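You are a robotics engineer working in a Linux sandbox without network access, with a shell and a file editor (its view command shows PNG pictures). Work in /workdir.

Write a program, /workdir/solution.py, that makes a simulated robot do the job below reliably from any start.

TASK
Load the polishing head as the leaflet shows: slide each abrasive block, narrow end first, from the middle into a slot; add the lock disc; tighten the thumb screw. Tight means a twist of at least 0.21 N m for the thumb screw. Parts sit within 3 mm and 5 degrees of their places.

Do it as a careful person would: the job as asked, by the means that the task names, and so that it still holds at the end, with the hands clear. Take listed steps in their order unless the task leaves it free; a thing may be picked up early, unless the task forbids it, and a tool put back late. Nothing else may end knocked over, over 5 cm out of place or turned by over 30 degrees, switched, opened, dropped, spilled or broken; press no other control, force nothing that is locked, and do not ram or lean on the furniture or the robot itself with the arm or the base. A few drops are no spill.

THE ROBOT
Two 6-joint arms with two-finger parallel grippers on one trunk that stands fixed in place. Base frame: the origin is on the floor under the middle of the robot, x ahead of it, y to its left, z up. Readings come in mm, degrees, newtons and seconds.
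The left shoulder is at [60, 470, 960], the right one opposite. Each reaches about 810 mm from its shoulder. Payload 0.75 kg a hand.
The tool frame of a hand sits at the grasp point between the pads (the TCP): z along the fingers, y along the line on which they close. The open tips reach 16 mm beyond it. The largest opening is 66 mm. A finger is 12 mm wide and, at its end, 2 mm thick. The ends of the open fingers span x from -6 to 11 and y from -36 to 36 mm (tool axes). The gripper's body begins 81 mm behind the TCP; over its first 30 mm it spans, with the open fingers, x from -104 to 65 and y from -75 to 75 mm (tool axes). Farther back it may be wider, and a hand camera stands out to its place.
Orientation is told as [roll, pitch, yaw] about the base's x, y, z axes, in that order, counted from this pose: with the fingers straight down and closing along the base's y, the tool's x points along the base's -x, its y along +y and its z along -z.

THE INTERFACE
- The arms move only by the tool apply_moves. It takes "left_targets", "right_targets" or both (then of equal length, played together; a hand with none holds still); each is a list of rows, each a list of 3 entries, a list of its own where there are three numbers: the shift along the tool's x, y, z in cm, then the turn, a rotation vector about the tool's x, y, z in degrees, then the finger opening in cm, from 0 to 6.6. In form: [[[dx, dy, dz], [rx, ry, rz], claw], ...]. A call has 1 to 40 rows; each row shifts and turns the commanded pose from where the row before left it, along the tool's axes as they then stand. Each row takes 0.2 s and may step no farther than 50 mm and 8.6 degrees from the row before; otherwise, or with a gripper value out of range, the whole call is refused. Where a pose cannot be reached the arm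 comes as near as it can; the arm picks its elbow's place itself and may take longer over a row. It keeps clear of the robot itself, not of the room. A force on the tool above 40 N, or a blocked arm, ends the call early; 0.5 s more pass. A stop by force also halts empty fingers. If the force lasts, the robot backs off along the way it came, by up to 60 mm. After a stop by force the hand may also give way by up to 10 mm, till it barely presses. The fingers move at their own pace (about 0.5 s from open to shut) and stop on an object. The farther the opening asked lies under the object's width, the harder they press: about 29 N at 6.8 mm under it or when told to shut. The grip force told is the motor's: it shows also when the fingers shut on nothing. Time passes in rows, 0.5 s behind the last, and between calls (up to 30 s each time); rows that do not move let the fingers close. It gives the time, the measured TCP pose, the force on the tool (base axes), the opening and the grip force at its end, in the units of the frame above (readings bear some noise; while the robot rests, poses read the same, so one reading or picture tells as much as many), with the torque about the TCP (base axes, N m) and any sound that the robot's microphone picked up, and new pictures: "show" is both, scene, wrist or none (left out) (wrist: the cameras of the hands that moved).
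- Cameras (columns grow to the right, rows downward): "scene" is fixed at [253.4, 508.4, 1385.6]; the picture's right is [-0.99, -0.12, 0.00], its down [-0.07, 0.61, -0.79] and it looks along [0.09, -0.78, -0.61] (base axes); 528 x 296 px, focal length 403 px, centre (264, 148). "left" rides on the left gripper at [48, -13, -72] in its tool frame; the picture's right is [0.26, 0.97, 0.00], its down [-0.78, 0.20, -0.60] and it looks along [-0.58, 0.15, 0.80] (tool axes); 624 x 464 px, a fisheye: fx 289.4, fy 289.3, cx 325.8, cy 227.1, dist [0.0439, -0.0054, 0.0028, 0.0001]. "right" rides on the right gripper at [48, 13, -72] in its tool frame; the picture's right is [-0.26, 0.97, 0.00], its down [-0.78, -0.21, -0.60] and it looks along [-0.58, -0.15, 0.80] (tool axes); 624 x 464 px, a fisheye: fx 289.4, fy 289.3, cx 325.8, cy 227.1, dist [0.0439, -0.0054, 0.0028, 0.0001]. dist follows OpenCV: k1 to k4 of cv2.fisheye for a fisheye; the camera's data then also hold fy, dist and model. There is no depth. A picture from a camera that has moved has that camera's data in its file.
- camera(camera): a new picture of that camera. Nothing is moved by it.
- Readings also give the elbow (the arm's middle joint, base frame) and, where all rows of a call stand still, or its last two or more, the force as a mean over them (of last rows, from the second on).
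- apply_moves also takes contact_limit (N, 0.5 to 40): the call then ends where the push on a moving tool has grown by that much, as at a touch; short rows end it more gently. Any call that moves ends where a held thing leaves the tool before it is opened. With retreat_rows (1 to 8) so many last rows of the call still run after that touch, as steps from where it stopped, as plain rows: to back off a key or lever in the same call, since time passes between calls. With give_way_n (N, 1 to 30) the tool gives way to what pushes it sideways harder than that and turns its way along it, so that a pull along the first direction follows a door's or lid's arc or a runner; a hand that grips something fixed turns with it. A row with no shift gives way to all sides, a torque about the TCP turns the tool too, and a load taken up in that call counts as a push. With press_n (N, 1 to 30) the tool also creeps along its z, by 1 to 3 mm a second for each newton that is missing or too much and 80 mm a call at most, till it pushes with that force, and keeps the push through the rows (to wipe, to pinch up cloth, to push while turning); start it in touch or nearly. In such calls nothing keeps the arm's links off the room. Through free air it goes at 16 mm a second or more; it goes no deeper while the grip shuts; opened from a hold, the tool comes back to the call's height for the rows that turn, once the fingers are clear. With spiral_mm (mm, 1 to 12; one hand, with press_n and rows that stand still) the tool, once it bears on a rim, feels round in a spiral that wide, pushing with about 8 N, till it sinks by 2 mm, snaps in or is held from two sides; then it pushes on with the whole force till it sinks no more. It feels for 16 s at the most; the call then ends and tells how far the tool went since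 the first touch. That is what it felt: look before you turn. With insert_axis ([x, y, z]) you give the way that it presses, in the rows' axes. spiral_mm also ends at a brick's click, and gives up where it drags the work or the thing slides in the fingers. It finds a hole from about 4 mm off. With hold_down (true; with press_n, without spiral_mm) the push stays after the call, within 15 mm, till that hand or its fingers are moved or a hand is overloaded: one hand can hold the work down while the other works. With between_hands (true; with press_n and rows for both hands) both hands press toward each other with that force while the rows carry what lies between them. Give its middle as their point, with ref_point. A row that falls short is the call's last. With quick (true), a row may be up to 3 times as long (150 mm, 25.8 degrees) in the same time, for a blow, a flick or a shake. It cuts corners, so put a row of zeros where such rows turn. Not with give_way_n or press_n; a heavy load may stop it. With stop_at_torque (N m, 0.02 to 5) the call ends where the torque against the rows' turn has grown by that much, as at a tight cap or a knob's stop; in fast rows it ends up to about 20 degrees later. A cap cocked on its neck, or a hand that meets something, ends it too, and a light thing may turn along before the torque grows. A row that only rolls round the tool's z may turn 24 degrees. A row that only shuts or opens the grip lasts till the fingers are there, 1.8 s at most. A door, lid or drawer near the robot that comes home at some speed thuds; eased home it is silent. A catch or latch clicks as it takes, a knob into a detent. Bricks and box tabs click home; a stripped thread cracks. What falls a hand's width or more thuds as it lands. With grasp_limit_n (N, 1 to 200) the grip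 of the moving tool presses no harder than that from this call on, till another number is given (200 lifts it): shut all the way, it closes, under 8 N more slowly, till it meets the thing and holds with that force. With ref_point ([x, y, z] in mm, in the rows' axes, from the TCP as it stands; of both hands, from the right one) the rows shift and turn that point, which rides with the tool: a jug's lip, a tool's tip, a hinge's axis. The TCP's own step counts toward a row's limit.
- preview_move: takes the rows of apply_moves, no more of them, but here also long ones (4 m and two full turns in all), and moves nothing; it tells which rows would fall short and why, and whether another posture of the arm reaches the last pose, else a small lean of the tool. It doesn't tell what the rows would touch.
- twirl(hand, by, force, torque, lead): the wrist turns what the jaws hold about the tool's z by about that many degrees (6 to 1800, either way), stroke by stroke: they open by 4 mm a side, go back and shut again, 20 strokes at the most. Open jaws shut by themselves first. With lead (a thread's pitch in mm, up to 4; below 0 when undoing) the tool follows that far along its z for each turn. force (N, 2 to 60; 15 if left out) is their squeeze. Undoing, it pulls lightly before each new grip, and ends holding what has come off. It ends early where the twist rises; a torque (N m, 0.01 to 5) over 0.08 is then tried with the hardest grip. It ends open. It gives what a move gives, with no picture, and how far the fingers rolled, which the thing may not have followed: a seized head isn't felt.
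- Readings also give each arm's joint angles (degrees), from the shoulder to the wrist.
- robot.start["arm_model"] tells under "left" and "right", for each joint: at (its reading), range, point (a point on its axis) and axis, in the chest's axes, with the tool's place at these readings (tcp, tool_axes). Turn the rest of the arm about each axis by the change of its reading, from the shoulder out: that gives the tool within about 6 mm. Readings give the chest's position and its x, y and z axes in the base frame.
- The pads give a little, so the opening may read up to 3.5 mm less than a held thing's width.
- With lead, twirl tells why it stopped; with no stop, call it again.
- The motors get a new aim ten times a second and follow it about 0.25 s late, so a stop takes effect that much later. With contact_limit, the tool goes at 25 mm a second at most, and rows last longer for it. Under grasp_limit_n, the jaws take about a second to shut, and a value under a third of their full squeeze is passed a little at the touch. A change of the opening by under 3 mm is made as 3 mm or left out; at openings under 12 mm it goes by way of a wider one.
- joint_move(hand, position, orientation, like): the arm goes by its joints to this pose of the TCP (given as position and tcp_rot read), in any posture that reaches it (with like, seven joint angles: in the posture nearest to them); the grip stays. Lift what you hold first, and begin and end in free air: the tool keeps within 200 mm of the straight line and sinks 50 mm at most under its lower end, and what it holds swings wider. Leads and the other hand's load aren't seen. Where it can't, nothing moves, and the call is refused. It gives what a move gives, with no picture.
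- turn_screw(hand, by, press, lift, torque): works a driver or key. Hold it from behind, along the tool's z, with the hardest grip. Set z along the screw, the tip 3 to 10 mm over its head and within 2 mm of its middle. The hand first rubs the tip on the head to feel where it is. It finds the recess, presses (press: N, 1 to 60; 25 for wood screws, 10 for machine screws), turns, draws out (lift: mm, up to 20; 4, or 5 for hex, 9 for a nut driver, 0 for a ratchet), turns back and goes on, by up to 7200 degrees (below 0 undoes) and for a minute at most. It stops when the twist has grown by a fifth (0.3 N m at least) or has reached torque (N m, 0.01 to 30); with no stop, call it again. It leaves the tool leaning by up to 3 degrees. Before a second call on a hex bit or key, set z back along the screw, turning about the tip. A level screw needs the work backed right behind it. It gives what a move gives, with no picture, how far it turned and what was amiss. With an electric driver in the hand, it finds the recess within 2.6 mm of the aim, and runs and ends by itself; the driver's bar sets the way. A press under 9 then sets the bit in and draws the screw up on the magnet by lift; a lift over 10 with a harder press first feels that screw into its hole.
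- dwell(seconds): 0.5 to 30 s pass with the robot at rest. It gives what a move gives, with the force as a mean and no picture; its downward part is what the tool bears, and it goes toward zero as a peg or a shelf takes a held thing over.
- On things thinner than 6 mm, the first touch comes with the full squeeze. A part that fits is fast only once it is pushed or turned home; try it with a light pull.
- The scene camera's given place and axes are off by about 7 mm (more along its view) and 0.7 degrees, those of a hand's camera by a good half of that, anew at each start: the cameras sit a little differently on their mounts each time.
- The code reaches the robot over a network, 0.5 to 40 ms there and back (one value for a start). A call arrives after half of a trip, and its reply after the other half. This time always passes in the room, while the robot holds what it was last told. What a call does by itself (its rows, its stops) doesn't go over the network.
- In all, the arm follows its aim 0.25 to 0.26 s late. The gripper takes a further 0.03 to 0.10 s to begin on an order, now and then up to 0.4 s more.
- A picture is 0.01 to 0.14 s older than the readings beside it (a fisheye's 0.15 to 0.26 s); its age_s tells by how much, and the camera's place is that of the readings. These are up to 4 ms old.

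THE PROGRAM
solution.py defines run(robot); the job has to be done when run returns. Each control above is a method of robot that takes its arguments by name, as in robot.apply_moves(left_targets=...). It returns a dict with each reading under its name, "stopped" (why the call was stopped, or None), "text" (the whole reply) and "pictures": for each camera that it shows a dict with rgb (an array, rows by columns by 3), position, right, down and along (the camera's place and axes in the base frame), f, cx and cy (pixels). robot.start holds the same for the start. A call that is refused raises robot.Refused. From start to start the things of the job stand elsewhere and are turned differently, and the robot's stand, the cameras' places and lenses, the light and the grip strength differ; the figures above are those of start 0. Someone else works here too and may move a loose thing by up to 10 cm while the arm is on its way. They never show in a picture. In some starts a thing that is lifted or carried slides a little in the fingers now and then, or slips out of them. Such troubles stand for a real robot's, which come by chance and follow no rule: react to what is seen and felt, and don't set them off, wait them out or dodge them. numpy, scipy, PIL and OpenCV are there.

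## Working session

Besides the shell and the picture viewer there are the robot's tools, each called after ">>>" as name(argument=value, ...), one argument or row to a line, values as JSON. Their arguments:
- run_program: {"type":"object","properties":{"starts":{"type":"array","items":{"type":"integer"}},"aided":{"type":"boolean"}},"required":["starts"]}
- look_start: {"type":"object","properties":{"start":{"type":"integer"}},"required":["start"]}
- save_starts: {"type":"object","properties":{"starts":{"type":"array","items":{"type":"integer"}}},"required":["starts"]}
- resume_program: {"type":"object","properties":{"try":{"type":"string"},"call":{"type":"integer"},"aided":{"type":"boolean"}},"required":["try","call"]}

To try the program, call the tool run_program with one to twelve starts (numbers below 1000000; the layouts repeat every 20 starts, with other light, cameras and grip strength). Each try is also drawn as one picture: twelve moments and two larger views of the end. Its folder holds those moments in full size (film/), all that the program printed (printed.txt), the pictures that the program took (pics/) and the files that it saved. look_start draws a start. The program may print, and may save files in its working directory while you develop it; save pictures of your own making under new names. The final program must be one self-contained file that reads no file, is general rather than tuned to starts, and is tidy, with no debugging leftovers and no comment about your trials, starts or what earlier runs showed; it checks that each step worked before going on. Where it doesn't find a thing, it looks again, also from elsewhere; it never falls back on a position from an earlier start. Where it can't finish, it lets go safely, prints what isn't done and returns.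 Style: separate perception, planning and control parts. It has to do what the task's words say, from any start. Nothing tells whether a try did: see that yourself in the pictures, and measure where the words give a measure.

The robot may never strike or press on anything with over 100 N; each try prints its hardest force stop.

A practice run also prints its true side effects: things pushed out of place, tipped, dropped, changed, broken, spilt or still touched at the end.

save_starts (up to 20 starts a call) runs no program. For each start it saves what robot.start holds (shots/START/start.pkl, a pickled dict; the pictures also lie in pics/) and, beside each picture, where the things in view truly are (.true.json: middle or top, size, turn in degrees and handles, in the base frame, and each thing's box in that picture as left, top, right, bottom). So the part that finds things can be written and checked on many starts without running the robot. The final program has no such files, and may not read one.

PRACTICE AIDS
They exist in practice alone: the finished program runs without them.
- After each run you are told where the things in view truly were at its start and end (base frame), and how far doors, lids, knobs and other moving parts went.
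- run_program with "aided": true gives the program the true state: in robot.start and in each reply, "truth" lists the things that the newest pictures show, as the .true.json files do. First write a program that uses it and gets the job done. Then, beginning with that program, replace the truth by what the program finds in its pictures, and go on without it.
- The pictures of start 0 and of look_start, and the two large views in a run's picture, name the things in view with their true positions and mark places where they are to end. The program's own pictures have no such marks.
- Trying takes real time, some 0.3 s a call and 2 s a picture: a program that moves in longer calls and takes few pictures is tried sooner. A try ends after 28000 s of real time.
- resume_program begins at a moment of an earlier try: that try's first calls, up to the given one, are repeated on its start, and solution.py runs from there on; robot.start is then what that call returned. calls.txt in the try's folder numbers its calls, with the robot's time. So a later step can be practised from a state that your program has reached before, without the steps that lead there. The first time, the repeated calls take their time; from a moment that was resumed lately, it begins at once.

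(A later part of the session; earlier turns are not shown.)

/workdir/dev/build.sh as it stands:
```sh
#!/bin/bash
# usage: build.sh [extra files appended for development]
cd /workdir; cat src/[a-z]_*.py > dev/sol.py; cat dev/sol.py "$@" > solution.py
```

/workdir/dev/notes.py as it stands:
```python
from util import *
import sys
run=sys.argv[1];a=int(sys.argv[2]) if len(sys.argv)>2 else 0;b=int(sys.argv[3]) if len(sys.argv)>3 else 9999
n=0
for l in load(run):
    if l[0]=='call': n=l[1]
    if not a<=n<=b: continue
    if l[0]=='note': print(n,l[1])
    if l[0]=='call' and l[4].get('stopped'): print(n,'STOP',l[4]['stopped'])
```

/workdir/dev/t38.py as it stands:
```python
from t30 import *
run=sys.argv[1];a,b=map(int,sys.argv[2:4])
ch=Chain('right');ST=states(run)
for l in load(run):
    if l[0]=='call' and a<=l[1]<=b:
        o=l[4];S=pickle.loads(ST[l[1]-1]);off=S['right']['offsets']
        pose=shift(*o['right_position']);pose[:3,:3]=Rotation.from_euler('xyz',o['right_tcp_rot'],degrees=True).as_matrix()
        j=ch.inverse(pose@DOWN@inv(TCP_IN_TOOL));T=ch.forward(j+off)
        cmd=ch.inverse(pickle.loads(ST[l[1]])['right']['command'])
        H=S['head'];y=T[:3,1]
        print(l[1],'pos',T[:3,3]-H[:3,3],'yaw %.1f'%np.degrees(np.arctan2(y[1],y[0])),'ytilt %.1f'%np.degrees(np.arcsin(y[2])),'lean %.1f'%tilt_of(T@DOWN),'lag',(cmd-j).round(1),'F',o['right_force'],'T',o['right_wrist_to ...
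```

>>> resume_program(
  try="031_start5",
  call=441,
)

```text
start 5: the program ran to its end; ended at 1521 s after 323 calls; force stops 1, the hardest at 40 N; side effects: none; picture: runs/041_start5/film.png
truly, at the start (base frame, mm): abrasive block middle [393.0, 186.0, 740.0], turned -69.0 degrees; abrasive block middle [360.0, 100.0, 740.0], turned 29.0 degrees; abrasive block middle [373.0, -9.0, 740.0], turned 3.0 degrees; abrasive block middle [330.0, -74.0, 740.0], turned -82.0 degrees; abrasive block middle [346.0, -269.0, 740.0], turned 156.0 degrees; abrasive block middle [364.0, -192.0, 740.0], turned -54.0 degrees; lock disc middle [462.0, 55.0, 729.0], turned -83.0 degrees; thumb screw middle [472.0, 181.0, 744.0], turned -78.0 degrees; screw holder middle [472.0, 181.0, 734.0], turned -75.0 degrees; polishing head middle [525.0, -110.0, 746.0], turned -90.0 degrees; laid stone strip middle [603.0, 102.0, 728.0], turned 44.0 degrees; laid stone strip middle [605.0, 207.0, 728.0], turned 44.0 degrees; laid stone strip middle [616.0, 154.0, 728.0], turned -46.0 degrees; laid stone strip middle [627.0, 101.0, 728.0], turned 44.0 degrees; laid stone strip middle [629.0, 206.0, 728.0], turned 44.0 degrees; laid stone strip middle [640.0, 153.0, 728.0], turned -46.0 degrees
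truly, at the end (base frame, mm): abrasive block middle [468.0, -144.0, 784.0], turned -150.0 degrees; abrasive block middle [583.0, -77.0, 784.0], turned 30.0 degrees; abrasive block middle [467.0, -77.0, 784.0], turned 150.0 degrees; abrasive block middle [525.0, -176.0, 784.0], turned -90.0 degrees; abrasive block middle [526.0, -44.0, 784.0], turned 90.0 degrees; abrasive block middle [583.0, -143.0, 784.0], turned -30.0 degrees; lock disc middle [524.0, -109.0, 773.0], turned -109.0 degrees; thumb screw middle [525.0, -110.0, 779.0], turned 63.0 degrees; screw holder middle [474.0, 180.0, 734.0], turned -75.0 degrees; laid stone strip middle [608.0, 312.0, 728.0], turned 44.0 degrees; laid stone strip middle [621.0, 364.0, 728.0], turned -46.0 degrees
  #33 STOP stopped in row 10 (right hand): the force on the tool passed its limit at 40 N (the readings are from after the stop); the commanded pose is now the measured one
33 !! the right arm was stopped: stopped in row 10 (right hand): the force on the tool passed its limit at 40 N (the readings are from after the stop); the commanded pose is now the measured one
Setback: the right arm was stopped: stopped in row 10 (right hand): the force on the tool passed its limit at 40 N (the readings are from after the stop); the commanded pose is now the measured one
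calls 323 robot time 1520.5 cpu 50
```

```bash
cd /workdir/dev; python notes.py 041_start5 | cut -c1-200 | head -40; python t38.py 041_start5 18 36
```

```text
4 take right thumb screw [ 401.66 -244.22  745.08] -1 lead 0.0 spin 160 lean 20 False
7   seen True [ 2.03  0.77  0.64  0.07 -0.   -0.  ] 0.0
10   seen True [ 0.09 -0.26 -0.32 -0.    0.03 -0.  ] 0.0
13   shut 30.0 [-0.33 -0.68 -0.5  -0.44 -0.13 -0.09]
18   held [ 0.02  0.16 -0.42  0.43  0.46  0.02] 0.59 170 30.0
18   above [-1.45 -1.34 52.7  -0.44  1.12  0.  ]
28   held [-0.08  0.03 -0.11 -0.01 -0.03  0.02] 0.58 184 30.0
28   aligned [ 0.35  0.51  0.24 -0.    0.14  0.  ]
30   held [-0.44  0.27 -0.39  0.81  1.48 -0.02] 0.53 176 30.0
30   tip [ 1.66  0.97 17.91]
32   held [ 0.04  0.05  0.08  0.43  0.33 -0.04] 0.46 159 30.0
32   tip [ 0.82  0.38 13.22]
33 STOP stopped in row 10 (right hand): the force on the tool passed its limit at 40 N (the readings are from after the stop); the commanded pose is now the measured one
33 !! the right arm was stopped: stopped in row 10 (right hand): the force on the tool passed its limit at 40 N (the readings are from after the stop); the commanded pose is now the measured one
39   held [ 0.34 -0.15  0.3   0.39  0.45 -0.04] 0.56 163 30.1
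39   above [ 0.19 -0.75 50.49  0.28  0.37 -0.06]
49   held [ 0.06 -0.08  0.07 -0.04  0.14 -0.06] 0.54 189 30.1
49   aligned [ 0.16  0.32 -0.23  0.31  0.19 -0.22]
51   held [-0.44  0.31 -0.4   0.88  1.57 -0.03] 0.42 167 30.1
51   tip [ 1.76  0.78 12.56]
53   held [-0.5   0.32 -0.03  1.48  1.57 -0.03] 0.41 166 30.1
53   down [ 0.18 -0.17 -0.38  1.77  1.9   0.28]
57   screw [ 0.97 -0.7   0.8   0.21  0.05 -0.01]
67   friction [0.09 0.14 0.17 0.12 0.1  0.11 0.11 0.1 ]
69   knob [-0.05 -0.85 25.73]
72   knob [ 0.16 -1.14 25.39]
79   stroke [0.   0.01 0.05 0.03 0.07 0.03] 30.0
82   knob [ 0.15 -1.1  24.94]
89   stroke [ 0.    0.05 -0.04 -0.04  0.02 -0.03] 30.7
92   knob [ 0.07 -1.15 24.51]
103   stroke [ 0.   -0.01 -0.06 -0.   -0.01  0.01] 30.7
106   knob [ 0.17 -1.11 24.08]
114   stroke [0.   0.   0.03 0.   0.01 0.02] 30.2
117   knob [ 0.15 -1.13 23.66]
126   stroke [ 0.    0.02  0.01 -0.03 -0.    0.  ] 30.4
129   knob [ 0.07 -1.04 23.24]
143   stroke [ 0.   -0.07  0.01  0.01 -0.01  0.  ] 30.9
146   knob [ 0.14 -1.15 22.91]
159   stroke [ 0.    0.   -0.01 -0.01  0.05  0.01] 30.4
162   knob [ 0.11 -1.11 22.52]
18 pos [ 2.86  0.02 82.89] yaw 61.1 ytilt 0.8 lean 20.3 lag [ 0.1 -0.4 -0.6 -0.1  0.1  0.2] F [1.9, 2.1, 2.5] T [-0.02, 0.11, -0.04] tw -0.01 30.0 20.1
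19 pos [-0.38 -0.4  52.06] yaw 60.8 ytilt -0.1 lean 19.3 lag [-0.5  0.  -2.   0.2  0.4 -0.3] F [-9.0, -7.5, 0.9] T [-0.07, -0.01, -0.06] tw -0.04 30.0 19.6
20 pos [ 1.2  -0.05 52.33] yaw 61.3 ytilt 0.1 lean 19.6 lag [-0.2 -0.8 -1.4 -0.1 -0.1 -0.4] F [-5.4, -5.1, -0.7] T [0.14, 0.0, -0.13] tw -0.16 30.0 20.2
21 pos [ 2.38  1.97 50.83] yaw 61.3 ytilt 0.8 lean 19.7 lag [-0.2 -0.8 -1.7  0.   0.8 -0.1] F [10.0, 8.7, -0.6] T [-0.08, 0.08, 0.08] tw 0.11 30.0 20.4
22 pos [ 1.64  1.07 50.69] yaw 61.5 ytilt 0.4 lean 19.7 lag [-0.2 -0.8 -2.   0.1  0.8 -0.6] F [-3.5, -2.5, -1.5] T [0.12, -0.07, -0.09] tw -0.13 30.0 19.6
23 pos [ 1.64  0.63 51.47] yaw 61.2 ytilt 0.3 lean 19.7 lag [-0.2 -0.8 -1.8  0.1  0.6  0.1] F [0.6, -0.2, -2.5] T [-0.03, -0.07, 0.16] tw 0.15 30.0 19.4
24 pos [ 1.96 -0.21 51.77] yaw 61.3 ytilt 0.3 lean 19.8 lag [-0.2 -0.7 -2.   0.2  0.6 -0.2] F [-3.0, -3.0, -1.2] T [0.12, 0.03, 0.04] tw 0.01 30.0 20.2
25 pos [ 1.96 -0.11 51.87] yaw 61.3 ytilt 0.3 lean 19.8 lag [-0.2 -0.8 -1.9  0.5  0.4 -0.3] F [-3.0, -3.3, -0.8] T [-0.12, 0.04, 0.03] tw 0.07 30.0 20.4
26 pos [ 0.97  2.3  53.56] yaw 61.1 ytilt 0.5 lean 19.2 lag [-0.2 -0.9 -1.3 -0.2 -0.  -0.2] F [-9.8, -9.9, -0.5] T [0.05, -0.12, -0.08] tw -0.11 30.0 20.0
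27 pos [ 1.72  0.66 53.44] yaw 61.1 ytilt 0.2 lean 19.6 lag [-0.2 -0.4 -1.4 -0.   0.1 -0.3] F [-11.2, -11.0, 0.8] T [0.12, -0.01, -0.09] tw -0.12 30.0 19.7
28 pos [ 1.72  0.76 53.44] yaw 61.1 ytilt 0.2 lean 19.6 lag [-0.2 -0.4 -1.4 -0.   0.  -0.3] F [-11.4, -9.7, 1.5] T [0.17, 0.02, -0.06] tw -0.10 30.0 20.8
29 pos [ 2.97  1.72 49.23] yaw 61.2 ytilt 0.5 lean 19.7 lag [-0.5  0.4 -1.3  0.1 -0.1  0.3] F [0.5, 2.2, 6.2] T [-0.09, 0.24, 0.07] tw 0.13 30.0 19.4
30 pos [ 2.97  1.62 49.13] yaw 61.2 ytilt 0.5 lean 19.7 lag [-0.5  0.4 -1.4  0.1 -0.   0.3] F [0.9, 1.2, 6.3] T [-0.11, 0.28, 0.03] tw 0.10 30.0 20.2
31 pos [ 2.71  1.76 44.26] yaw 60.9 ytilt 0.7 lean 18.1 lag [-0.5  0.  -1.8  0.3  0.5 -0.9] F [-8.0, -6.0, 1.3] T [-0.08, 0.02, -0.15] tw -0.12 30.0 20.0
32 pos [ 2.82  1.76 44.16] yaw 60.9 ytilt 0.7 lean 18.1 lag [-0.5 -0.  -1.8  0.3  0.5 -0.9] F [-6.7, -6.3, 1.9] T [-0.1, -0.01, -0.1] tw -0.07 30.0 19.8
33 pos [ 1.25 -0.44 30.21] yaw 60.8 ytilt 0.6 lean 17.6 lag [-0.2 -0.8 -1.5  0.1  0.3 -0.3] F [-10.3, -8.7, -2.0] T [0.14, -0.16, 0.04] tw -0.02 30.1 20.4
34 pos [ 1.02 -0.77 30.4 ] yaw 60.8 ytilt 0.5 lean 17.4 lag [-0.2 -0.8 -1.5 -0.   0.1 -0.2] F [-9.1, -8.0, -1.3] T [0.14, -0.05, 0.02] tw -0.03 30.1 19.7
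35 pos [-1.71 -3.01 65.61] yaw 60.9 ytilt -0.5 lean 17.2 lag [-0.2 -1.4 -1.9  0.2  0.3 -0.6] F [0.2, 0.4, -6.3] T [0.0, -0.15, -0.05] tw -0.07 30.1 19.6
36 pos [-1.61 -2.92 65.91] yaw 60.9 ytilt -0.5 lean 17.2 lag [-0.2 -1.4 -1.8  0.2  0.2 -0.6] F [-0.5, 0.5, -5.6] T [0.01, -0.12, -0.12] tw -0.14 30.1 19.5
```

```bash
cd /workdir; cp -r src src_before7; dev/build.sh dev/dbg.py
```

```text
(no output)
```

>>> run_program(
  starts=[18,19,20,21,28,29,30,31,32,33,37,34],
)

```text
start 18: the program ran to its end; ended at 1145 s after 521 calls; force stops 0; side effects: none; picture: runs/042_start18/film.png
truly, at the start (base frame, mm): abrasive block middle [362.0, 114.0, 740.0], turned -54.0 degrees; abrasive block middle [379.0, -20.0, 740.0], turned -142.0 degrees; abrasive block middle [357.0, -98.0, 740.0], turned -88.0 degrees; abrasive block middle [359.0, -187.0, 740.0], turned -58.0 degrees; abrasive block middle [338.0, -327.0, 740.0], turned -111.0 degrees; abrasive block middle [426.0, -327.0, 740.0], turned 25.0 degrees; lock disc middle [478.0, 4.0, 729.0], turned -81.0 degrees; thumb screw middle [479.0, 115.0, 744.0], turned -85.0 degrees; screw holder middle [479.0, 115.0, 734.0], turned -82.0 degrees; polishing head middle [525.0, -160.0, 746.0], turned -90.0 degrees; laid stone strip middle [603.0, 52.0, 728.0], turned 44.0 degrees; laid stone strip middle [616.0, 104.0, 728.0], turned -46.0 degrees; laid stone strip middle [605.0, 157.0, 728.0], turned 44.0 degrees; laid stone strip middle [627.0, 51.0, 728.0], turned 44.0 degrees; laid stone strip middle [640.0, 103.0, 728.0], turned -46.0 degrees; laid stone strip middle [629.0, 156.0, 728.0], turned 44.0 degrees
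truly, at the end (base frame, mm): abrasive block middle [582.0, -127.0, 784.0], turned 30.0 degrees; abrasive block middle [583.0, -193.0, 784.0], turned -31.0 degrees; abrasive block middle [525.0, -227.0, 784.0], turned -90.0 degrees; abrasive block middle [467.0, -193.0, 784.0], turned -150.0 degrees; abrasive block middle [525.0, -94.0, 784.0], turned 90.0 degrees; abrasive block middle [468.0, -126.0, 784.0], turned 150.0 degrees; lock disc middle [524.0, -160.0, 773.0], turned -46.0 degrees; thumb screw middle [525.0, -160.0, 779.0], turned -91.0 degrees; broken stone strip middle [583.0, 428.0, 724.0], turned -28.0 degrees; polishing head middle [525.0, -160.0, 746.0], turned -90.0 degrees; screw holder middle [479.0, 115.0, 734.0], turned -82.0 degrees; laid stone strip middle [621.0, 314.0, 728.0], turned -46.0 degrees
calls 521 robot time 1145.2 cpu 73

start 19: the program ran to its end; ended at 1067 s after 494 calls; force stops 0; side effects: none; picture: runs/042_start19/film.png
truly, at the start (base frame, mm): abrasive block middle [362.0, 127.0, 740.0], turned -77.0 degrees; abrasive block middle [347.0, -49.0, 740.0], turned 43.0 degrees; abrasive block middle [337.0, -161.0, 740.0], turned -56.0 degrees; abrasive block middle [320.0, -260.0, 740.0], turned -81.0 degrees; abrasive block middle [379.0, -330.0, 740.0], turned -62.0 degrees; abrasive block middle [588.0, -309.0, 740.0], turned 97.0 degrees; lock disc middle [458.0, 0.0, 729.0], turned -90.0 degrees; thumb screw middle [450.0, 112.0, 744.0], turned -79.0 degrees; polishing head middle [525.0, -160.0, 746.0], turned -90.0 degrees; screw holder middle [450.0, 112.0, 734.0], turned -76.0 degrees; leaflet middle [809.0, -195.0, 853.0], turned -90.0 degrees
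truly, at the end (base frame, mm): abrasive block middle [467.0, -193.0, 784.0], turned -150.0 degrees; abrasive block middle [524.0, -227.0, 784.0], turned -90.0 degrees; abrasive block middle [526.0, -94.0, 784.0], turned 90.0 degrees; abrasive block middle [582.0, -127.0, 784.0], turned 30.0 degrees; abrasive block middle [468.0, -126.0, 784.0], turned 150.0 degrees; lock disc middle [524.0, -160.0, 773.0], turned 180.0 degrees; thumb screw middle [525.0, -160.0, 779.0], turned -137.0 degrees; polishing head middle [525.0, -160.0, 746.0], turned -90.0 degrees; screw holder middle [450.0, 112.0, 734.0], turned -76.0 degrees
calls 494 robot time 1067.1 cpu 62

start 20: the program ran to its end; ended at 952 s after 450 calls; force stops 0; side effects: none; picture: runs/042_start20/film.png
truly, at the start (base frame, mm): abrasive block middle [316.0, 36.0, 740.0], turned -73.0 degrees; abrasive block middle [306.0, -84.0, 740.0], turned -110.0 degrees; abrasive block middle [272.0, -147.0, 740.0], turned 5.0 degrees; abrasive block middle [290.0, -214.0, 740.0], turned 103.0 degrees; abrasive block middle [329.0, -339.0, 740.0], turned 56.0 degrees; abrasive block middle [434.0, -370.0, 740.0], turned 149.0 degrees; lock disc middle [408.0, -50.0, 729.0], turned -90.0 degrees; thumb screw middle [447.0, 43.0, 744.0], turned -117.0 degrees; screw holder middle [447.0, 43.0, 734.0], turned -114.0 degrees; polishing head middle [475.0, -210.0, 746.0], turned -90.0 degrees; laid stone strip middle [553.0, 2.0, 728.0], turned 44.0 degrees; laid stone strip middle [566.0, 54.0, 728.0], turned -46.0 degrees; laid stone strip middle [577.0, 1.0, 728.0], turned 44.0 degrees; laid stone strip middle [555.0, 107.0, 728.0], turned 44.0 degrees; laid stone strip middle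 [590.0, 53.0, 728.0], turned -46.0 degrees; laid stone strip middle [601.0, 1.0, 728.0], turned 44.0 degrees
truly, at the end (base frame, mm): abrasive block middle [418.0, -244.0, 784.0], turned -150.0 degrees; abrasive block middle [476.0, -277.0, 784.0], turned -90.0 degrees; abrasive block middle [532.0, -176.0, 784.0], turned 30.0 degrees; abrasive block middle [533.0, -243.0, 784.0], turned -30.0 degrees; abrasive block middle [476.0, -144.0, 784.0], turned 90.0 degrees; abrasive block middle [417.0, -177.0, 784.0], turned 150.0 degrees; lock disc middle [475.0, -210.0, 773.0], turned 0.0 degrees; thumb screw middle [475.0, -210.0, 779.0], turned -148.0 degrees; polishing head middle [475.0, -210.0, 746.0], turned -90.0 degrees; broken stone strip middle [533.0, 378.0, 724.0], turned -28.0 degrees; laid stone strip middle [571.0, 264.0, 728.0], turned -46.0 degrees; laid stone strip middle [558.0, 212.0, 728.0], turned 44.0 degrees; laid stone strip middle [595.0, 264.0, 728.0], turned -46.0 degrees; nail brush middle [645.0, 405.0, 737.0], turned -98.0 degrees; laid stone strip middle [581.0, 212.0, 728.0], turned 44.0 degrees
calls 450 robot time 952.4 cpu 55

start 21: the program ran to its end; ended at 1022 s after 483 calls; force stops 0; side effects: none; picture: runs/042_start21/film.png
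truly, at the start (base frame, mm): abrasive block middle [358.0, 179.0, 740.0], turned -112.0 degrees; abrasive block middle [301.0, 83.0, 740.0], turned -121.0 degrees; abrasive block middle [326.0, -39.0, 740.0], turned -73.0 degrees; abrasive block middle [301.0, -160.0, 740.0], turned -123.0 degrees; abrasive block middle [307.0, -277.0, 740.0], turned 84.0 degrees; abrasive block middle [416.0, -275.0, 740.0], turned -18.0 degrees; lock disc middle [412.0, 59.0, 729.0], turned -84.0 degrees; thumb screw middle [446.0, 161.0, 744.0], turned -116.0 degrees; screw holder middle [446.0, 161.0, 734.0], turned -113.0 degrees; polishing head middle [475.0, -110.0, 746.0], turned -90.0 degrees; laid stone strip middle [553.0, 102.0, 728.0], turned 44.0 degrees; laid stone strip middle [577.0, 101.0, 728.0], turned 44.0 degrees; laid stone strip middle [566.0, 154.0, 728.0], turned -46.0 degrees; laid stone strip middle [555.0, 207.0, 728.0], turned 44.0 degrees; laid stone strip middle [601.0, 101.0, 728.0], turned 44.0 degrees; laid stone strip middle [590.0, 153.0, 728.0], turned -46.0 degrees
truly, at the end (base frame, mm): abrasive block middle [417.0, -143.0, 784.0], turned -150.0 degrees; abrasive block middle [532.0, -77.0, 784.0], turned 30.0 degrees; abrasive block middle [533.0, -143.0, 784.0], turned -30.0 degrees; abrasive block middle [418.0, -76.0, 784.0], turned 150.0 degrees; abrasive block middle [475.0, -44.0, 784.0], turned 90.0 degrees; abrasive block middle [476.0, -177.0, 784.0], turned -90.0 degrees; lock disc middle [475.0, -110.0, 773.0], turned -54.0 degrees; thumb screw middle [475.0, -110.0, 779.0], turned -66.0 degrees; broken stone strip middle [533.0, 478.0, 724.0], turned -28.0 degrees; screw holder middle [446.0, 161.0, 734.0], turned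 -113.0 degrees; laid stone strip middle [558.0, 312.0, 728.0], turned 44.0 degrees; laid stone strip middle [571.0, 364.0, 728.0], turned -46.0 degrees; laid stone strip middle [581.0, 312.0, 728.0], turned 44.0 degrees; laid stone strip middle [595.0, 364.0, 728.0], turned -46.0 degrees; laid stone strip middle [568.0, 259.0, 728.0], turned -46.0 degrees; polishing head middle [475.0, -110.0, 746.0], turned -90.0 degrees
calls 483 robot time 1021.7 cpu 51

start 28: the program ran to its end; ended at 955 s after 442 calls; force stops 0; side effects: none; picture: runs/042_start28/film.png
truly, at the start (base frame, mm): abrasive block middle [317.0, 148.0, 740.0], turned -74.0 degrees; abrasive block middle [288.0, 64.0, 740.0], turned 50.0 degrees; abrasive block middle [299.0, -23.0, 740.0], turned 96.0 degrees; abrasive block middle [296.0, -140.0, 740.0], turned 14.0 degrees; abrasive block middle [317.0, -274.0, 740.0], turned -173.0 degrees; abrasive block middle [389.0, -294.0, 740.0], turned 36.0 degrees; lock disc middle [404.0, 53.0, 729.0], turned -91.0 degrees; thumb screw middle [449.0, 155.0, 744.0], turned -92.0 degrees; screw holder middle [449.0, 155.0, 734.0], turned -89.0 degrees; polishing head middle [475.0, -110.0, 746.0], turned -90.0 degrees; laid stone strip middle [553.0, 102.0, 728.0], turned 44.0 degrees; laid stone strip middle [566.0, 154.0, 728.0], turned -46.0 degrees; laid stone strip middle [555.0, 207.0, 728.0], turned 44.0 degrees; laid stone strip middle [577.0, 101.0, 728.0], turned 44.0 degrees; laid stone strip middle [590.0, 154.0, 728.0], turned -46.0 degrees; laid stone strip middle [579.0, 207.0, 728.0], turned 44.0 degrees
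truly, at the end (base frame, mm): abrasive block middle [418.0, -144.0, 784.0], turned -150.0 degrees; abrasive block middle [417.0, -77.0, 784.0], turned 150.0 degrees; abrasive block middle [533.0, -143.0, 784.0], turned -30.0 degrees; abrasive block middle [475.0, -44.0, 784.0], turned 90.0 degrees; abrasive block middle [475.0, -176.0, 784.0], turned -90.0 degrees; abrasive block middle [533.0, -77.0, 784.0], turned 30.0 degrees; lock disc middle [475.0, -110.0, 773.0], turned 179.0 degrees; thumb screw middle [475.0, -110.0, 779.0], turned -36.0 degrees; broken stone strip middle [533.0, 479.0, 724.0], turned -28.0 degrees; screw holder middle [448.0, 155.0, 734.0], turned -89.0 degrees; laid stone strip middle [558.0, 312.0, 728.0], turned 44.0 degrees; laid stone strip middle [571.0, 365.0, 728.0], turned -46.0 degrees; laid stone strip middle [581.0, 312.0, 728.0], turned 44.0 degrees; laid stone strip middle [594.0, 364.0, 728.0], turned -46.0 degrees; laid stone strip middle [568.0, 259.0, 728.0], turned -46.0 degrees; polishing head middle [475.0, -110.0, 746.0], turned -90.0 degrees
calls 442 robot time 955.3 cpu 47

start 29: the program ran to its end; ended at 967 s after 461 calls; force stops 0; side effects: none; picture: runs/042_start29/film.png
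truly, at the start (base frame, mm): abrasive block middle [288.0, 96.0, 740.0], turned -74.0 degrees; abrasive block middle [305.0, 14.0, 740.0], turned -33.0 degrees; abrasive block middle [285.0, -85.0, 740.0], turned -99.0 degrees; abrasive block middle [332.0, -183.0, 740.0], turned -13.0 degrees; abrasive block middle [295.0, -277.0, 740.0], turned 9.0 degrees; abrasive block middle [341.0, -336.0, 740.0], turned -7.0 degrees; lock disc middle [415.0, 5.0, 729.0], turned -82.0 degrees; thumb screw middle [400.0, 124.0, 744.0], turned -105.0 degrees; screw holder middle [400.0, 124.0, 734.0], turned -102.0 degrees; polishing head middle [475.0, -160.0, 746.0], turned -90.0 degrees; laid stone strip middle [553.0, 52.0, 728.0], turned 44.0 degrees; laid stone strip middle [566.0, 104.0, 728.0], turned -46.0 degrees; laid stone strip middle [555.0, 157.0, 728.0], turned 44.0 degrees; laid stone strip middle [577.0, 51.0, 728.0], turned 44.0 degrees; laid stone strip middle [590.0, 103.0, 728.0], turned -46.0 degrees; laid stone strip middle [579.0, 156.0, 728.0], turned 44.0 degrees
truly, at the end (base frame, mm): abrasive block middle [418.0, -194.0, 784.0], turned -150.0 degrees; abrasive block middle [418.0, -126.0, 784.0], turned 150.0 degrees; abrasive block middle [475.0, -227.0, 784.0], turned -90.0 degrees; abrasive block middle [533.0, -193.0, 784.0], turned -30.0 degrees; abrasive block middle [532.0, -126.0, 784.0], turned 30.0 degrees; abrasive block middle [475.0, -94.0, 784.0], turned 90.0 degrees; lock disc middle [475.0, -160.0, 773.0], turned -50.0 degrees; thumb screw middle [475.0, -160.0, 779.0], turned -98.0 degrees; broken stone strip middle [533.0, 428.0, 724.0], turned -28.0 degrees; screw holder middle [399.0, 123.0, 734.0], turned -101.0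 degrees; laid stone strip middle [571.0, 314.0, 728.0], turned -46.0 degrees; polishing head middle [475.0, -160.0, 746.0], turned -90.0 degrees; laid stone strip middle [558.0, 262.0, 728.0], turned 44.0 degrees; laid stone strip middle [595.0, 314.0, 728.0], turned -46.0 degrees; laid stone strip middle [581.0, 262.0, 728.0], turned 44.0 degrees; laid stone strip middle [568.0, 209.0, 728.0], turned -46.0 degrees
calls 461 robot time 967.4 cpu 53

start 30: the program ran to its end; ended at 1743 s after 891 calls; force stops 2, the hardest at 40 N; side effects: none; picture: runs/042_start30/film.png
truly, at the start (base frame, mm): abrasive block middle [438.0, 180.0, 740.0], turned -106.0 degrees; abrasive block middle [405.0, 25.0, 740.0], turned -96.0 degrees; abrasive block middle [389.0, -70.0, 740.0], turned -89.0 degrees; abrasive block middle [422.0, -136.0, 740.0], turned -98.0 degrees; abrasive block middle [509.0, -260.0, 740.0], turned 159.0 degrees; abrasive block middle [647.0, -276.0, 740.0], turned 130.0 degrees; lock disc middle [515.0, 56.0, 729.0], turned -166.0 degrees; thumb screw middle [547.0, 195.0, 744.0], turned -108.0 degrees; polishing head middle [575.0, -110.0, 746.0], turned -90.0 degrees; screw holder middle [547.0, 195.0, 734.0], turned -105.0 degrees; laid stone strip middle [653.0, 102.0, 728.0], turned 44.0 degrees
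truly, at the end (base frame, mm): abrasive block middle [518.0, -144.0, 784.0], turned -150.0 degrees; abrasive block middle [633.0, -143.0, 784.0], turned -30.0 degrees; abrasive block middle [576.0, -44.0, 784.0], turned 90.0 degrees; abrasive block middle [576.0, -176.0, 784.0], turned -90.0 degrees; abrasive block middle [517.0, -77.0, 784.0], turned 150.0 degrees; abrasive block middle [632.0, -76.0, 784.0], turned 30.0 degrees; lock disc middle [576.0, -109.0, 773.0], turned 131.0 degrees; thumb screw middle [575.0, -110.0, 779.0], turned -159.0 degrees; screw holder middle [548.0, 196.0, 734.0], turned -105.0 degrees
  #408 STOP stopped in row 4 (right hand): the force on the tool passed its limit at 40 N (the readings are from after the stop); the commanded pose is now the measured one
408 !! the right arm was stopped: stopped in row 4 (right hand): the force on the tool passed its limit at 40 N (the readings are from after the stop); the commanded pose is now the measured one
Setback: the right arm was stopped: stopped in row 4 (right hand): the force on the tool passed its limit at 40 N (the readings are from after the stop); the commanded pose is now the measured one
  #410 STOP stopped in row 7 (right hand): the force on the tool passed its limit at 40 N (the readings are from after the stop); the commanded pose is now the measured one
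410 !! the right arm was stopped: stopped in row 7 (right hand): the force on the tool passed its limit at 40 N (the readings are from after the stop); the commanded pose is now the measured one
Setback: the right arm was stopped: stopped in row 7 (right hand): the force on the tool passed its limit at 40 N (the readings are from after the stop); the commanded pose is now the measured one
465 !! the part lies in the fingers so that its place is out of reach
Setback: the part lies in the fingers so that its place is out of reach
  #470 STOP stopped in row 22 (right hand): the held thing left the tool; the commanded pose is now the measured one
470 !! the right arm was stopped: stopped in row 22 (right hand): the held thing left the tool; the commanded pose is now the measured one
Setback: the right arm was stopped: stopped in row 22 (right hand): the held thing left the tool; the commanded pose is now the measured one
489 !! the part lies in the fingers so that its place is out of reach
Setback: the part lies in the fingers so that its place is out of reach
  #494 STOP stopped in row 7 (right hand): the held thing left the tool; the commanded pose is now the measured one
494 !! the right arm was stopped: stopped in row 7 (right hand): the held thing left the tool; the commanded pose is now the measured one
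Setback: the right arm was stopped: stopped in row 7 (right hand): the held thing left the tool; the commanded pose is now the measured one
calls 891 robot time 1742.6 cpu 122

start 31: the program ran to its end; ended at 1076 s after 520 calls; force stops 0; side effects: none; picture: runs/042_start31/film.png
truly, at the start (base frame, mm): abrasive block middle [295.0, 55.0, 740.0], turned -94.0 degrees; abrasive block middle [269.0, -40.0, 740.0], turned 18.0 degrees; abrasive block middle [371.0, -39.0, 740.0], turned -69.0 degrees; abrasive block middle [276.0, -168.0, 740.0], turned 92.0 degrees; abrasive block middle [258.0, -310.0, 740.0], turned -26.0 degrees; abrasive block middle [348.0, -366.0, 740.0], turned 42.0 degrees; lock disc middle [331.0, 157.0, 729.0], turned -109.0 degrees; thumb screw middle [409.0, 60.0, 744.0], turned -90.0 degrees; polishing head middle [425.0, -210.0, 746.0], turned -90.0 degrees; screw holder middle [409.0, 60.0, 734.0], turned -87.0 degrees; laid stone strip middle [505.0, 107.0, 728.0], turned 44.0 degrees; laid stone strip middle [503.0, 2.0, 728.0], turned 44.0 degrees; laid stone strip middle [516.0, 54.0, 728.0], turned -46.0 degrees; laid stone strip middle [529.0, 106.0, 728.0], turned 44.0 degrees; laid stone strip middle [527.0, 1.0, 728.0], turned 44.0 degrees; laid stone strip middle [540.0, 53.0, 728.0], turned -46.0 degrees
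truly, at the end (base frame, mm): abrasive block middle [483.0, -177.0, 784.0], turned 30.0 degrees; abrasive block middle [426.0, -144.0, 784.0], turned 90.0 degrees; abrasive block middle [425.0, -277.0, 784.0], turned -90.0 degrees; abrasive block middle [483.0, -243.0, 784.0], turned -30.0 degrees; abrasive block middle [367.0, -243.0, 784.0], turned -150.0 degrees; abrasive block middle [368.0, -176.0, 784.0], turned 150.0 degrees; lock disc middle [425.0, -210.0, 773.0], turned 161.0 degrees; thumb screw middle [425.0, -210.0, 779.0], turned -74.0 degrees; polishing head middle [425.0, -210.0, 746.0], turned -90.0 degrees; broken stone strip middle [483.0, 378.0, 724.0], turned -28.0 degrees; laid stone strip middle [521.0, 264.0, 728.0], turned -46.0 degrees; laid stone strip middle [508.0, 212.0, 728.0], turned 44.0 degrees; laid stone strip middle [545.0, 264.0, 728.0], turned -46.0 degrees; nail brush middle [595.0, 405.0, 737.0], turned -98.0 degrees; laid stone strip middle [531.0, 212.0, 728.0], turned 44.0 degrees; laid stone strip middle [568.0, 263.0, 728.0], turned -46.0 degrees
  #80 STOP stopped in row 9 (right hand): the held thing left the tool; the commanded pose is now the measured one
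80 !! the right arm was stopped: stopped in row 9 (right hand): the held thing left the tool; the commanded pose is now the measured one
Setback: the right arm was stopped: stopped in row 9 (right hand): the held thing left the tool; the commanded pose is now the measured one
calls 520 robot time 1075.8 cpu 61

start 32: the program ran to its end; ended at 1061 s after 518 calls; force stops 0; side effects: none; picture: runs/042_start32/film.png
truly, at the start (base frame, mm): abrasive block middle [351.0, 149.0, 740.0], turned -83.0 degrees; abrasive block middle [313.0, 35.0, 740.0], turned 135.0 degrees; abrasive block middle [300.0, -49.0, 740.0], turned -102.0 degrees; abrasive block middle [302.0, -112.0, 740.0], turned -94.0 degrees; abrasive block middle [299.0, -211.0, 740.0], turned 22.0 degrees; abrasive block middle [442.0, -263.0, 740.0], turned -109.0 degrees; lock disc middle [429.0, 57.0, 729.0], turned -3.0 degrees; thumb screw middle [457.0, 179.0, 744.0], turned -95.0 degrees; polishing head middle [475.0, -110.0, 746.0], turned -90.0 degrees; screw holder middle [457.0, 179.0, 734.0], turned -92.0 degrees; laid stone strip middle [553.0, 102.0, 728.0], turned 44.0 degrees; leaflet middle [745.0, -149.0, 853.0], turned -90.0 degrees
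truly, at the end (base frame, mm): abrasive block middle [417.0, -143.0, 784.0], turned -150.0 degrees; abrasive block middle [418.0, -76.0, 784.0], turned 150.0 degrees; abrasive block middle [475.0, -44.0, 784.0], turned 90.0 degrees; abrasive block middle [533.0, -143.0, 784.0], turned -30.0 degrees; abrasive block middle [532.0, -76.0, 784.0], turned 30.0 degrees; abrasive block middle [475.0, -176.0, 784.0], turned -90.0 degrees; lock disc middle [475.0, -109.0, 773.0], turned 86.0 degrees; thumb screw middle [475.0, -110.0, 779.0], turned -78.0 degrees; broken stone strip middle [533.0, 478.0, 724.0], turned -28.0 degrees; screw holder middle [457.0, 179.0, 734.0], turned -92.0 degrees; laid stone strip middle [558.0, 312.0, 728.0], turned 44.0 degrees; laid stone strip middle [571.0, 364.0, 728.0], turned -46.0 degrees; laid stone strip middle [581.0, 312.0, 728.0], turned 44.0 degrees; laid stone strip middle [595.0, 364.0, 728.0], turned -46.0 degrees; laid stone strip middle [568.0, 259.0, 728.0], turned -46.0 degrees; laid stone strip middle [605.0, 311.0, 728.0], turned 44.0 degrees
  #158 STOP stopped in row 7 (right hand): the held thing left the tool; the commanded pose is now the measured one
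158 !! the right arm was stopped: stopped in row 7 (right hand): the held thing left the tool; the commanded pose is now the measured one
Setback: the right arm was stopped: stopped in row 7 (right hand): the held thing left the tool; the commanded pose is now the measured one
  #304 STOP stopped in row 5 (left hand): the held thing left the tool; the commanded pose is now the measured one
304 !! the left arm was stopped: stopped in row 5 (left hand): the held thing left the tool; the commanded pose is now the measured one
Setback: the left arm was stopped: stopped in row 5 (left hand): the held thing left the tool; the commanded pose is now the measured one
calls 518 robot time 1060.7 cpu 71

start 33: the program ran to its end; ended at 1387 s after 627 calls; force stops 0; side effects: none; picture: runs/042_start33/film.png
truly, at the start (base frame, mm): abrasive block middle [367.0, 95.0, 740.0], turned -70.0 degrees; abrasive block middle [333.0, 20.0, 740.0], turned 22.0 degrees; abrasive block middle [359.0, -124.0, 740.0], turned -89.0 degrees; abrasive block middle [329.0, -195.0, 740.0], turned -165.0 degrees; abrasive block middle [370.0, -291.0, 740.0], turned 29.0 degrees; abrasive block middle [480.0, -323.0, 740.0], turned 14.0 degrees; lock disc middle [458.0, 0.0, 729.0], turned -90.0 degrees; thumb screw middle [473.0, 139.0, 744.0], turned -83.0 degrees; polishing head middle [525.0, -160.0, 746.0], turned -90.0 degrees; screw holder middle [473.0, 139.0, 734.0], turned -80.0 degrees
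truly, at the end (base frame, mm): abrasive block middle [583.0, -127.0, 784.0], turned 30.0 degrees; abrasive block middle [467.0, -193.0, 784.0], turned -150.0 degrees; abrasive block middle [525.0, -226.0, 784.0], turned -89.0 degrees; abrasive block middle [526.0, -94.0, 784.0], turned 90.0 degrees; abrasive block middle [583.0, -193.0, 784.0], turned -30.0 degrees; abrasive block middle [468.0, -126.0, 784.0], turned 150.0 degrees; lock disc middle [525.0, -160.0, 773.0], turned -60.0 degrees; thumb screw middle [525.0, -160.0, 779.0], turned -130.0 degrees; broken stone strip middle [583.0, 428.0, 724.0], turned -28.0 degrees; polishing head middle [525.0, -160.0, 746.0], turned -90.0 degrees; screw holder middle [475.0, 138.0, 734.0], turned -80.0 degrees; laid stone strip middle [621.0, 314.0, 728.0], turned -46.0 degrees
  #132 STOP stopped in row 11 (right hand): the held thing left the tool; the commanded pose is now the measured one
132 !! the right arm was stopped: stopped in row 11 (right hand): the held thing left the tool; the commanded pose is now the measured one
Setback: the right arm was stopped: stopped in row 11 (right hand): the held thing left the tool; the commanded pose is now the measured one
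  #412 STOP stopped in row 8 (left hand): the held thing left the tool; the commanded pose is now the measured one
412 !! the left arm was stopped: stopped in row 8 (left hand): the held thing left the tool; the commanded pose is now the measured one
Setback: the left arm was stopped: stopped in row 8 (left hand): the held thing left the tool; the commanded pose is now the measured one
calls 627 robot time 1386.8 cpu 153

start 37: the program ran to its end; ended at 929 s after 437 calls; force stops 0; side effects: none; picture: runs/042_start37/film.png
truly, at the start (base frame, mm): abrasive block middle [242.0, 129.0, 740.0], turned -71.0 degrees; abrasive block middle [245.0, 61.0, 740.0], turned 9.0 degrees; abrasive block middle [261.0, -34.0, 740.0], turned -60.0 degrees; abrasive block middle [239.0, -142.0, 740.0], turned -61.0 degrees; abrasive block middle [256.0, -221.0, 740.0], turned -38.0 degrees; abrasive block middle [349.0, -249.0, 740.0], turned 6.0 degrees; lock disc middle [358.0, 50.0, 729.0], turned -90.0 degrees; thumb screw middle [338.0, 159.0, 744.0], turned -104.0 degrees; polishing head middle [425.0, -110.0, 746.0], turned -90.0 degrees; screw holder middle [338.0, 159.0, 734.0], turned -101.0 degrees; leaflet middle [709.0, -145.0, 853.0], turned -90.0 degrees; laid stone strip middle [503.0, 102.0, 728.0], turned 44.0 degrees; laid stone strip middle [516.0, 154.0, 728.0], turned -46.0 degrees; laid stone strip middle [527.0, 101.0, 728.0], turned 44.0 degrees; laid stone strip middle [505.0, 207.0, 728.0], turned 44.0 degrees; laid stone strip middle [551.0, 101.0, 728.0], turned 44.0 degrees
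truly, at the end (base frame, mm): abrasive block middle [367.0, -143.0, 784.0], turned -150.0 degrees; abrasive block middle [368.0, -76.0, 784.0], turned 150.0 degrees; abrasive block middle [483.0, -143.0, 784.0], turned -30.0 degrees; abrasive block middle [482.0, -76.0, 784.0], turned 30.0 degrees; abrasive block middle [425.0, -44.0, 784.0], turned 90.0 degrees; abrasive block middle [426.0, -177.0, 784.0], turned -90.0 degrees; lock disc middle [425.0, -111.0, 773.0], turned -120.0 degrees; thumb screw middle [425.0, -110.0, 779.0], turned 104.0 degrees; broken stone strip middle [483.0, 478.0, 724.0], turned -28.0 degrees; laid stone strip middle [521.0, 364.0, 728.0], turned -46.0 degrees; laid stone strip middle [508.0, 312.0, 728.0], turned 44.0 degrees; screw holder middle [338.0, 159.0, 734.0], turned -101.0 degrees; laid stone strip middle [545.0, 364.0, 728.0], turned -46.0 degrees; laid stone strip middle [531.0, 312.0, 728.0], turned 44.0 degrees; laid stone strip middle [518.0, 259.0, 728.0], turned -46.0 degrees; laid stone strip middle [568.0, 363.0, 728.0], turned -46.0 degrees
calls 437 robot time 929.2 cpu 46

start 34: the program ran to its end; ended at 1235 s after 587 calls; force stops 0; side effects: none; picture: runs/042_start34/film.png
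truly, at the start (base frame, mm): abrasive block middle [361.0, 152.0, 740.0], turned -76.0 degrees; abrasive block middle [351.0, 76.0, 740.0], turned 126.0 degrees; abrasive block middle [354.0, -28.0, 740.0], turned -123.0 degrees; abrasive block middle [384.0, -114.0, 740.0], turned -99.0 degrees; abrasive block middle [346.0, -284.0, 740.0], turned -113.0 degrees; abrasive block middle [460.0, -256.0, 740.0], turned -102.0 degrees; lock disc middle [458.0, 50.0, 729.0], turned -90.0 degrees; thumb screw middle [443.0, 156.0, 744.0], turned -68.0 degrees; screw holder middle [443.0, 156.0, 734.0], turned -65.0 degrees; polishing head middle [525.0, -110.0, 746.0], turned -90.0 degrees; laid stone strip middle [603.0, 102.0, 728.0], turned 44.0 degrees; laid stone strip middle [616.0, 154.0, 728.0], turned -46.0 degrees; laid stone strip middle [627.0, 101.0, 728.0], turned 44.0 degrees; laid stone strip middle [605.0, 207.0, 728.0], turned 44.0 degrees; laid stone strip middle [640.0, 153.0, 728.0], turned -46.0 degrees; laid stone strip middle [651.0, 101.0, 728.0], turned 44.0 degrees
truly, at the end (base frame, mm): abrasive block middle [467.0, -143.0, 784.0], turned -150.0 degrees; abrasive block middle [582.0, -76.0, 784.0], turned 30.0 degrees; abrasive block middle [583.0, -143.0, 784.0], turned -30.0 degrees; abrasive block middle [468.0, -76.0, 784.0], turned 150.0 degrees; abrasive block middle [525.0, -177.0, 784.0], turned -90.0 degrees; abrasive block middle [526.0, -44.0, 784.0], turned 90.0 degrees; lock disc middle [524.0, -111.0, 773.0], turned -62.0 degrees; thumb screw middle [525.0, -110.0, 779.0], turned -127.0 degrees; screw holder middle [448.0, 153.0, 734.0], turned -65.0 degrees
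calls 587 robot time 1235.2 cpu 70
```

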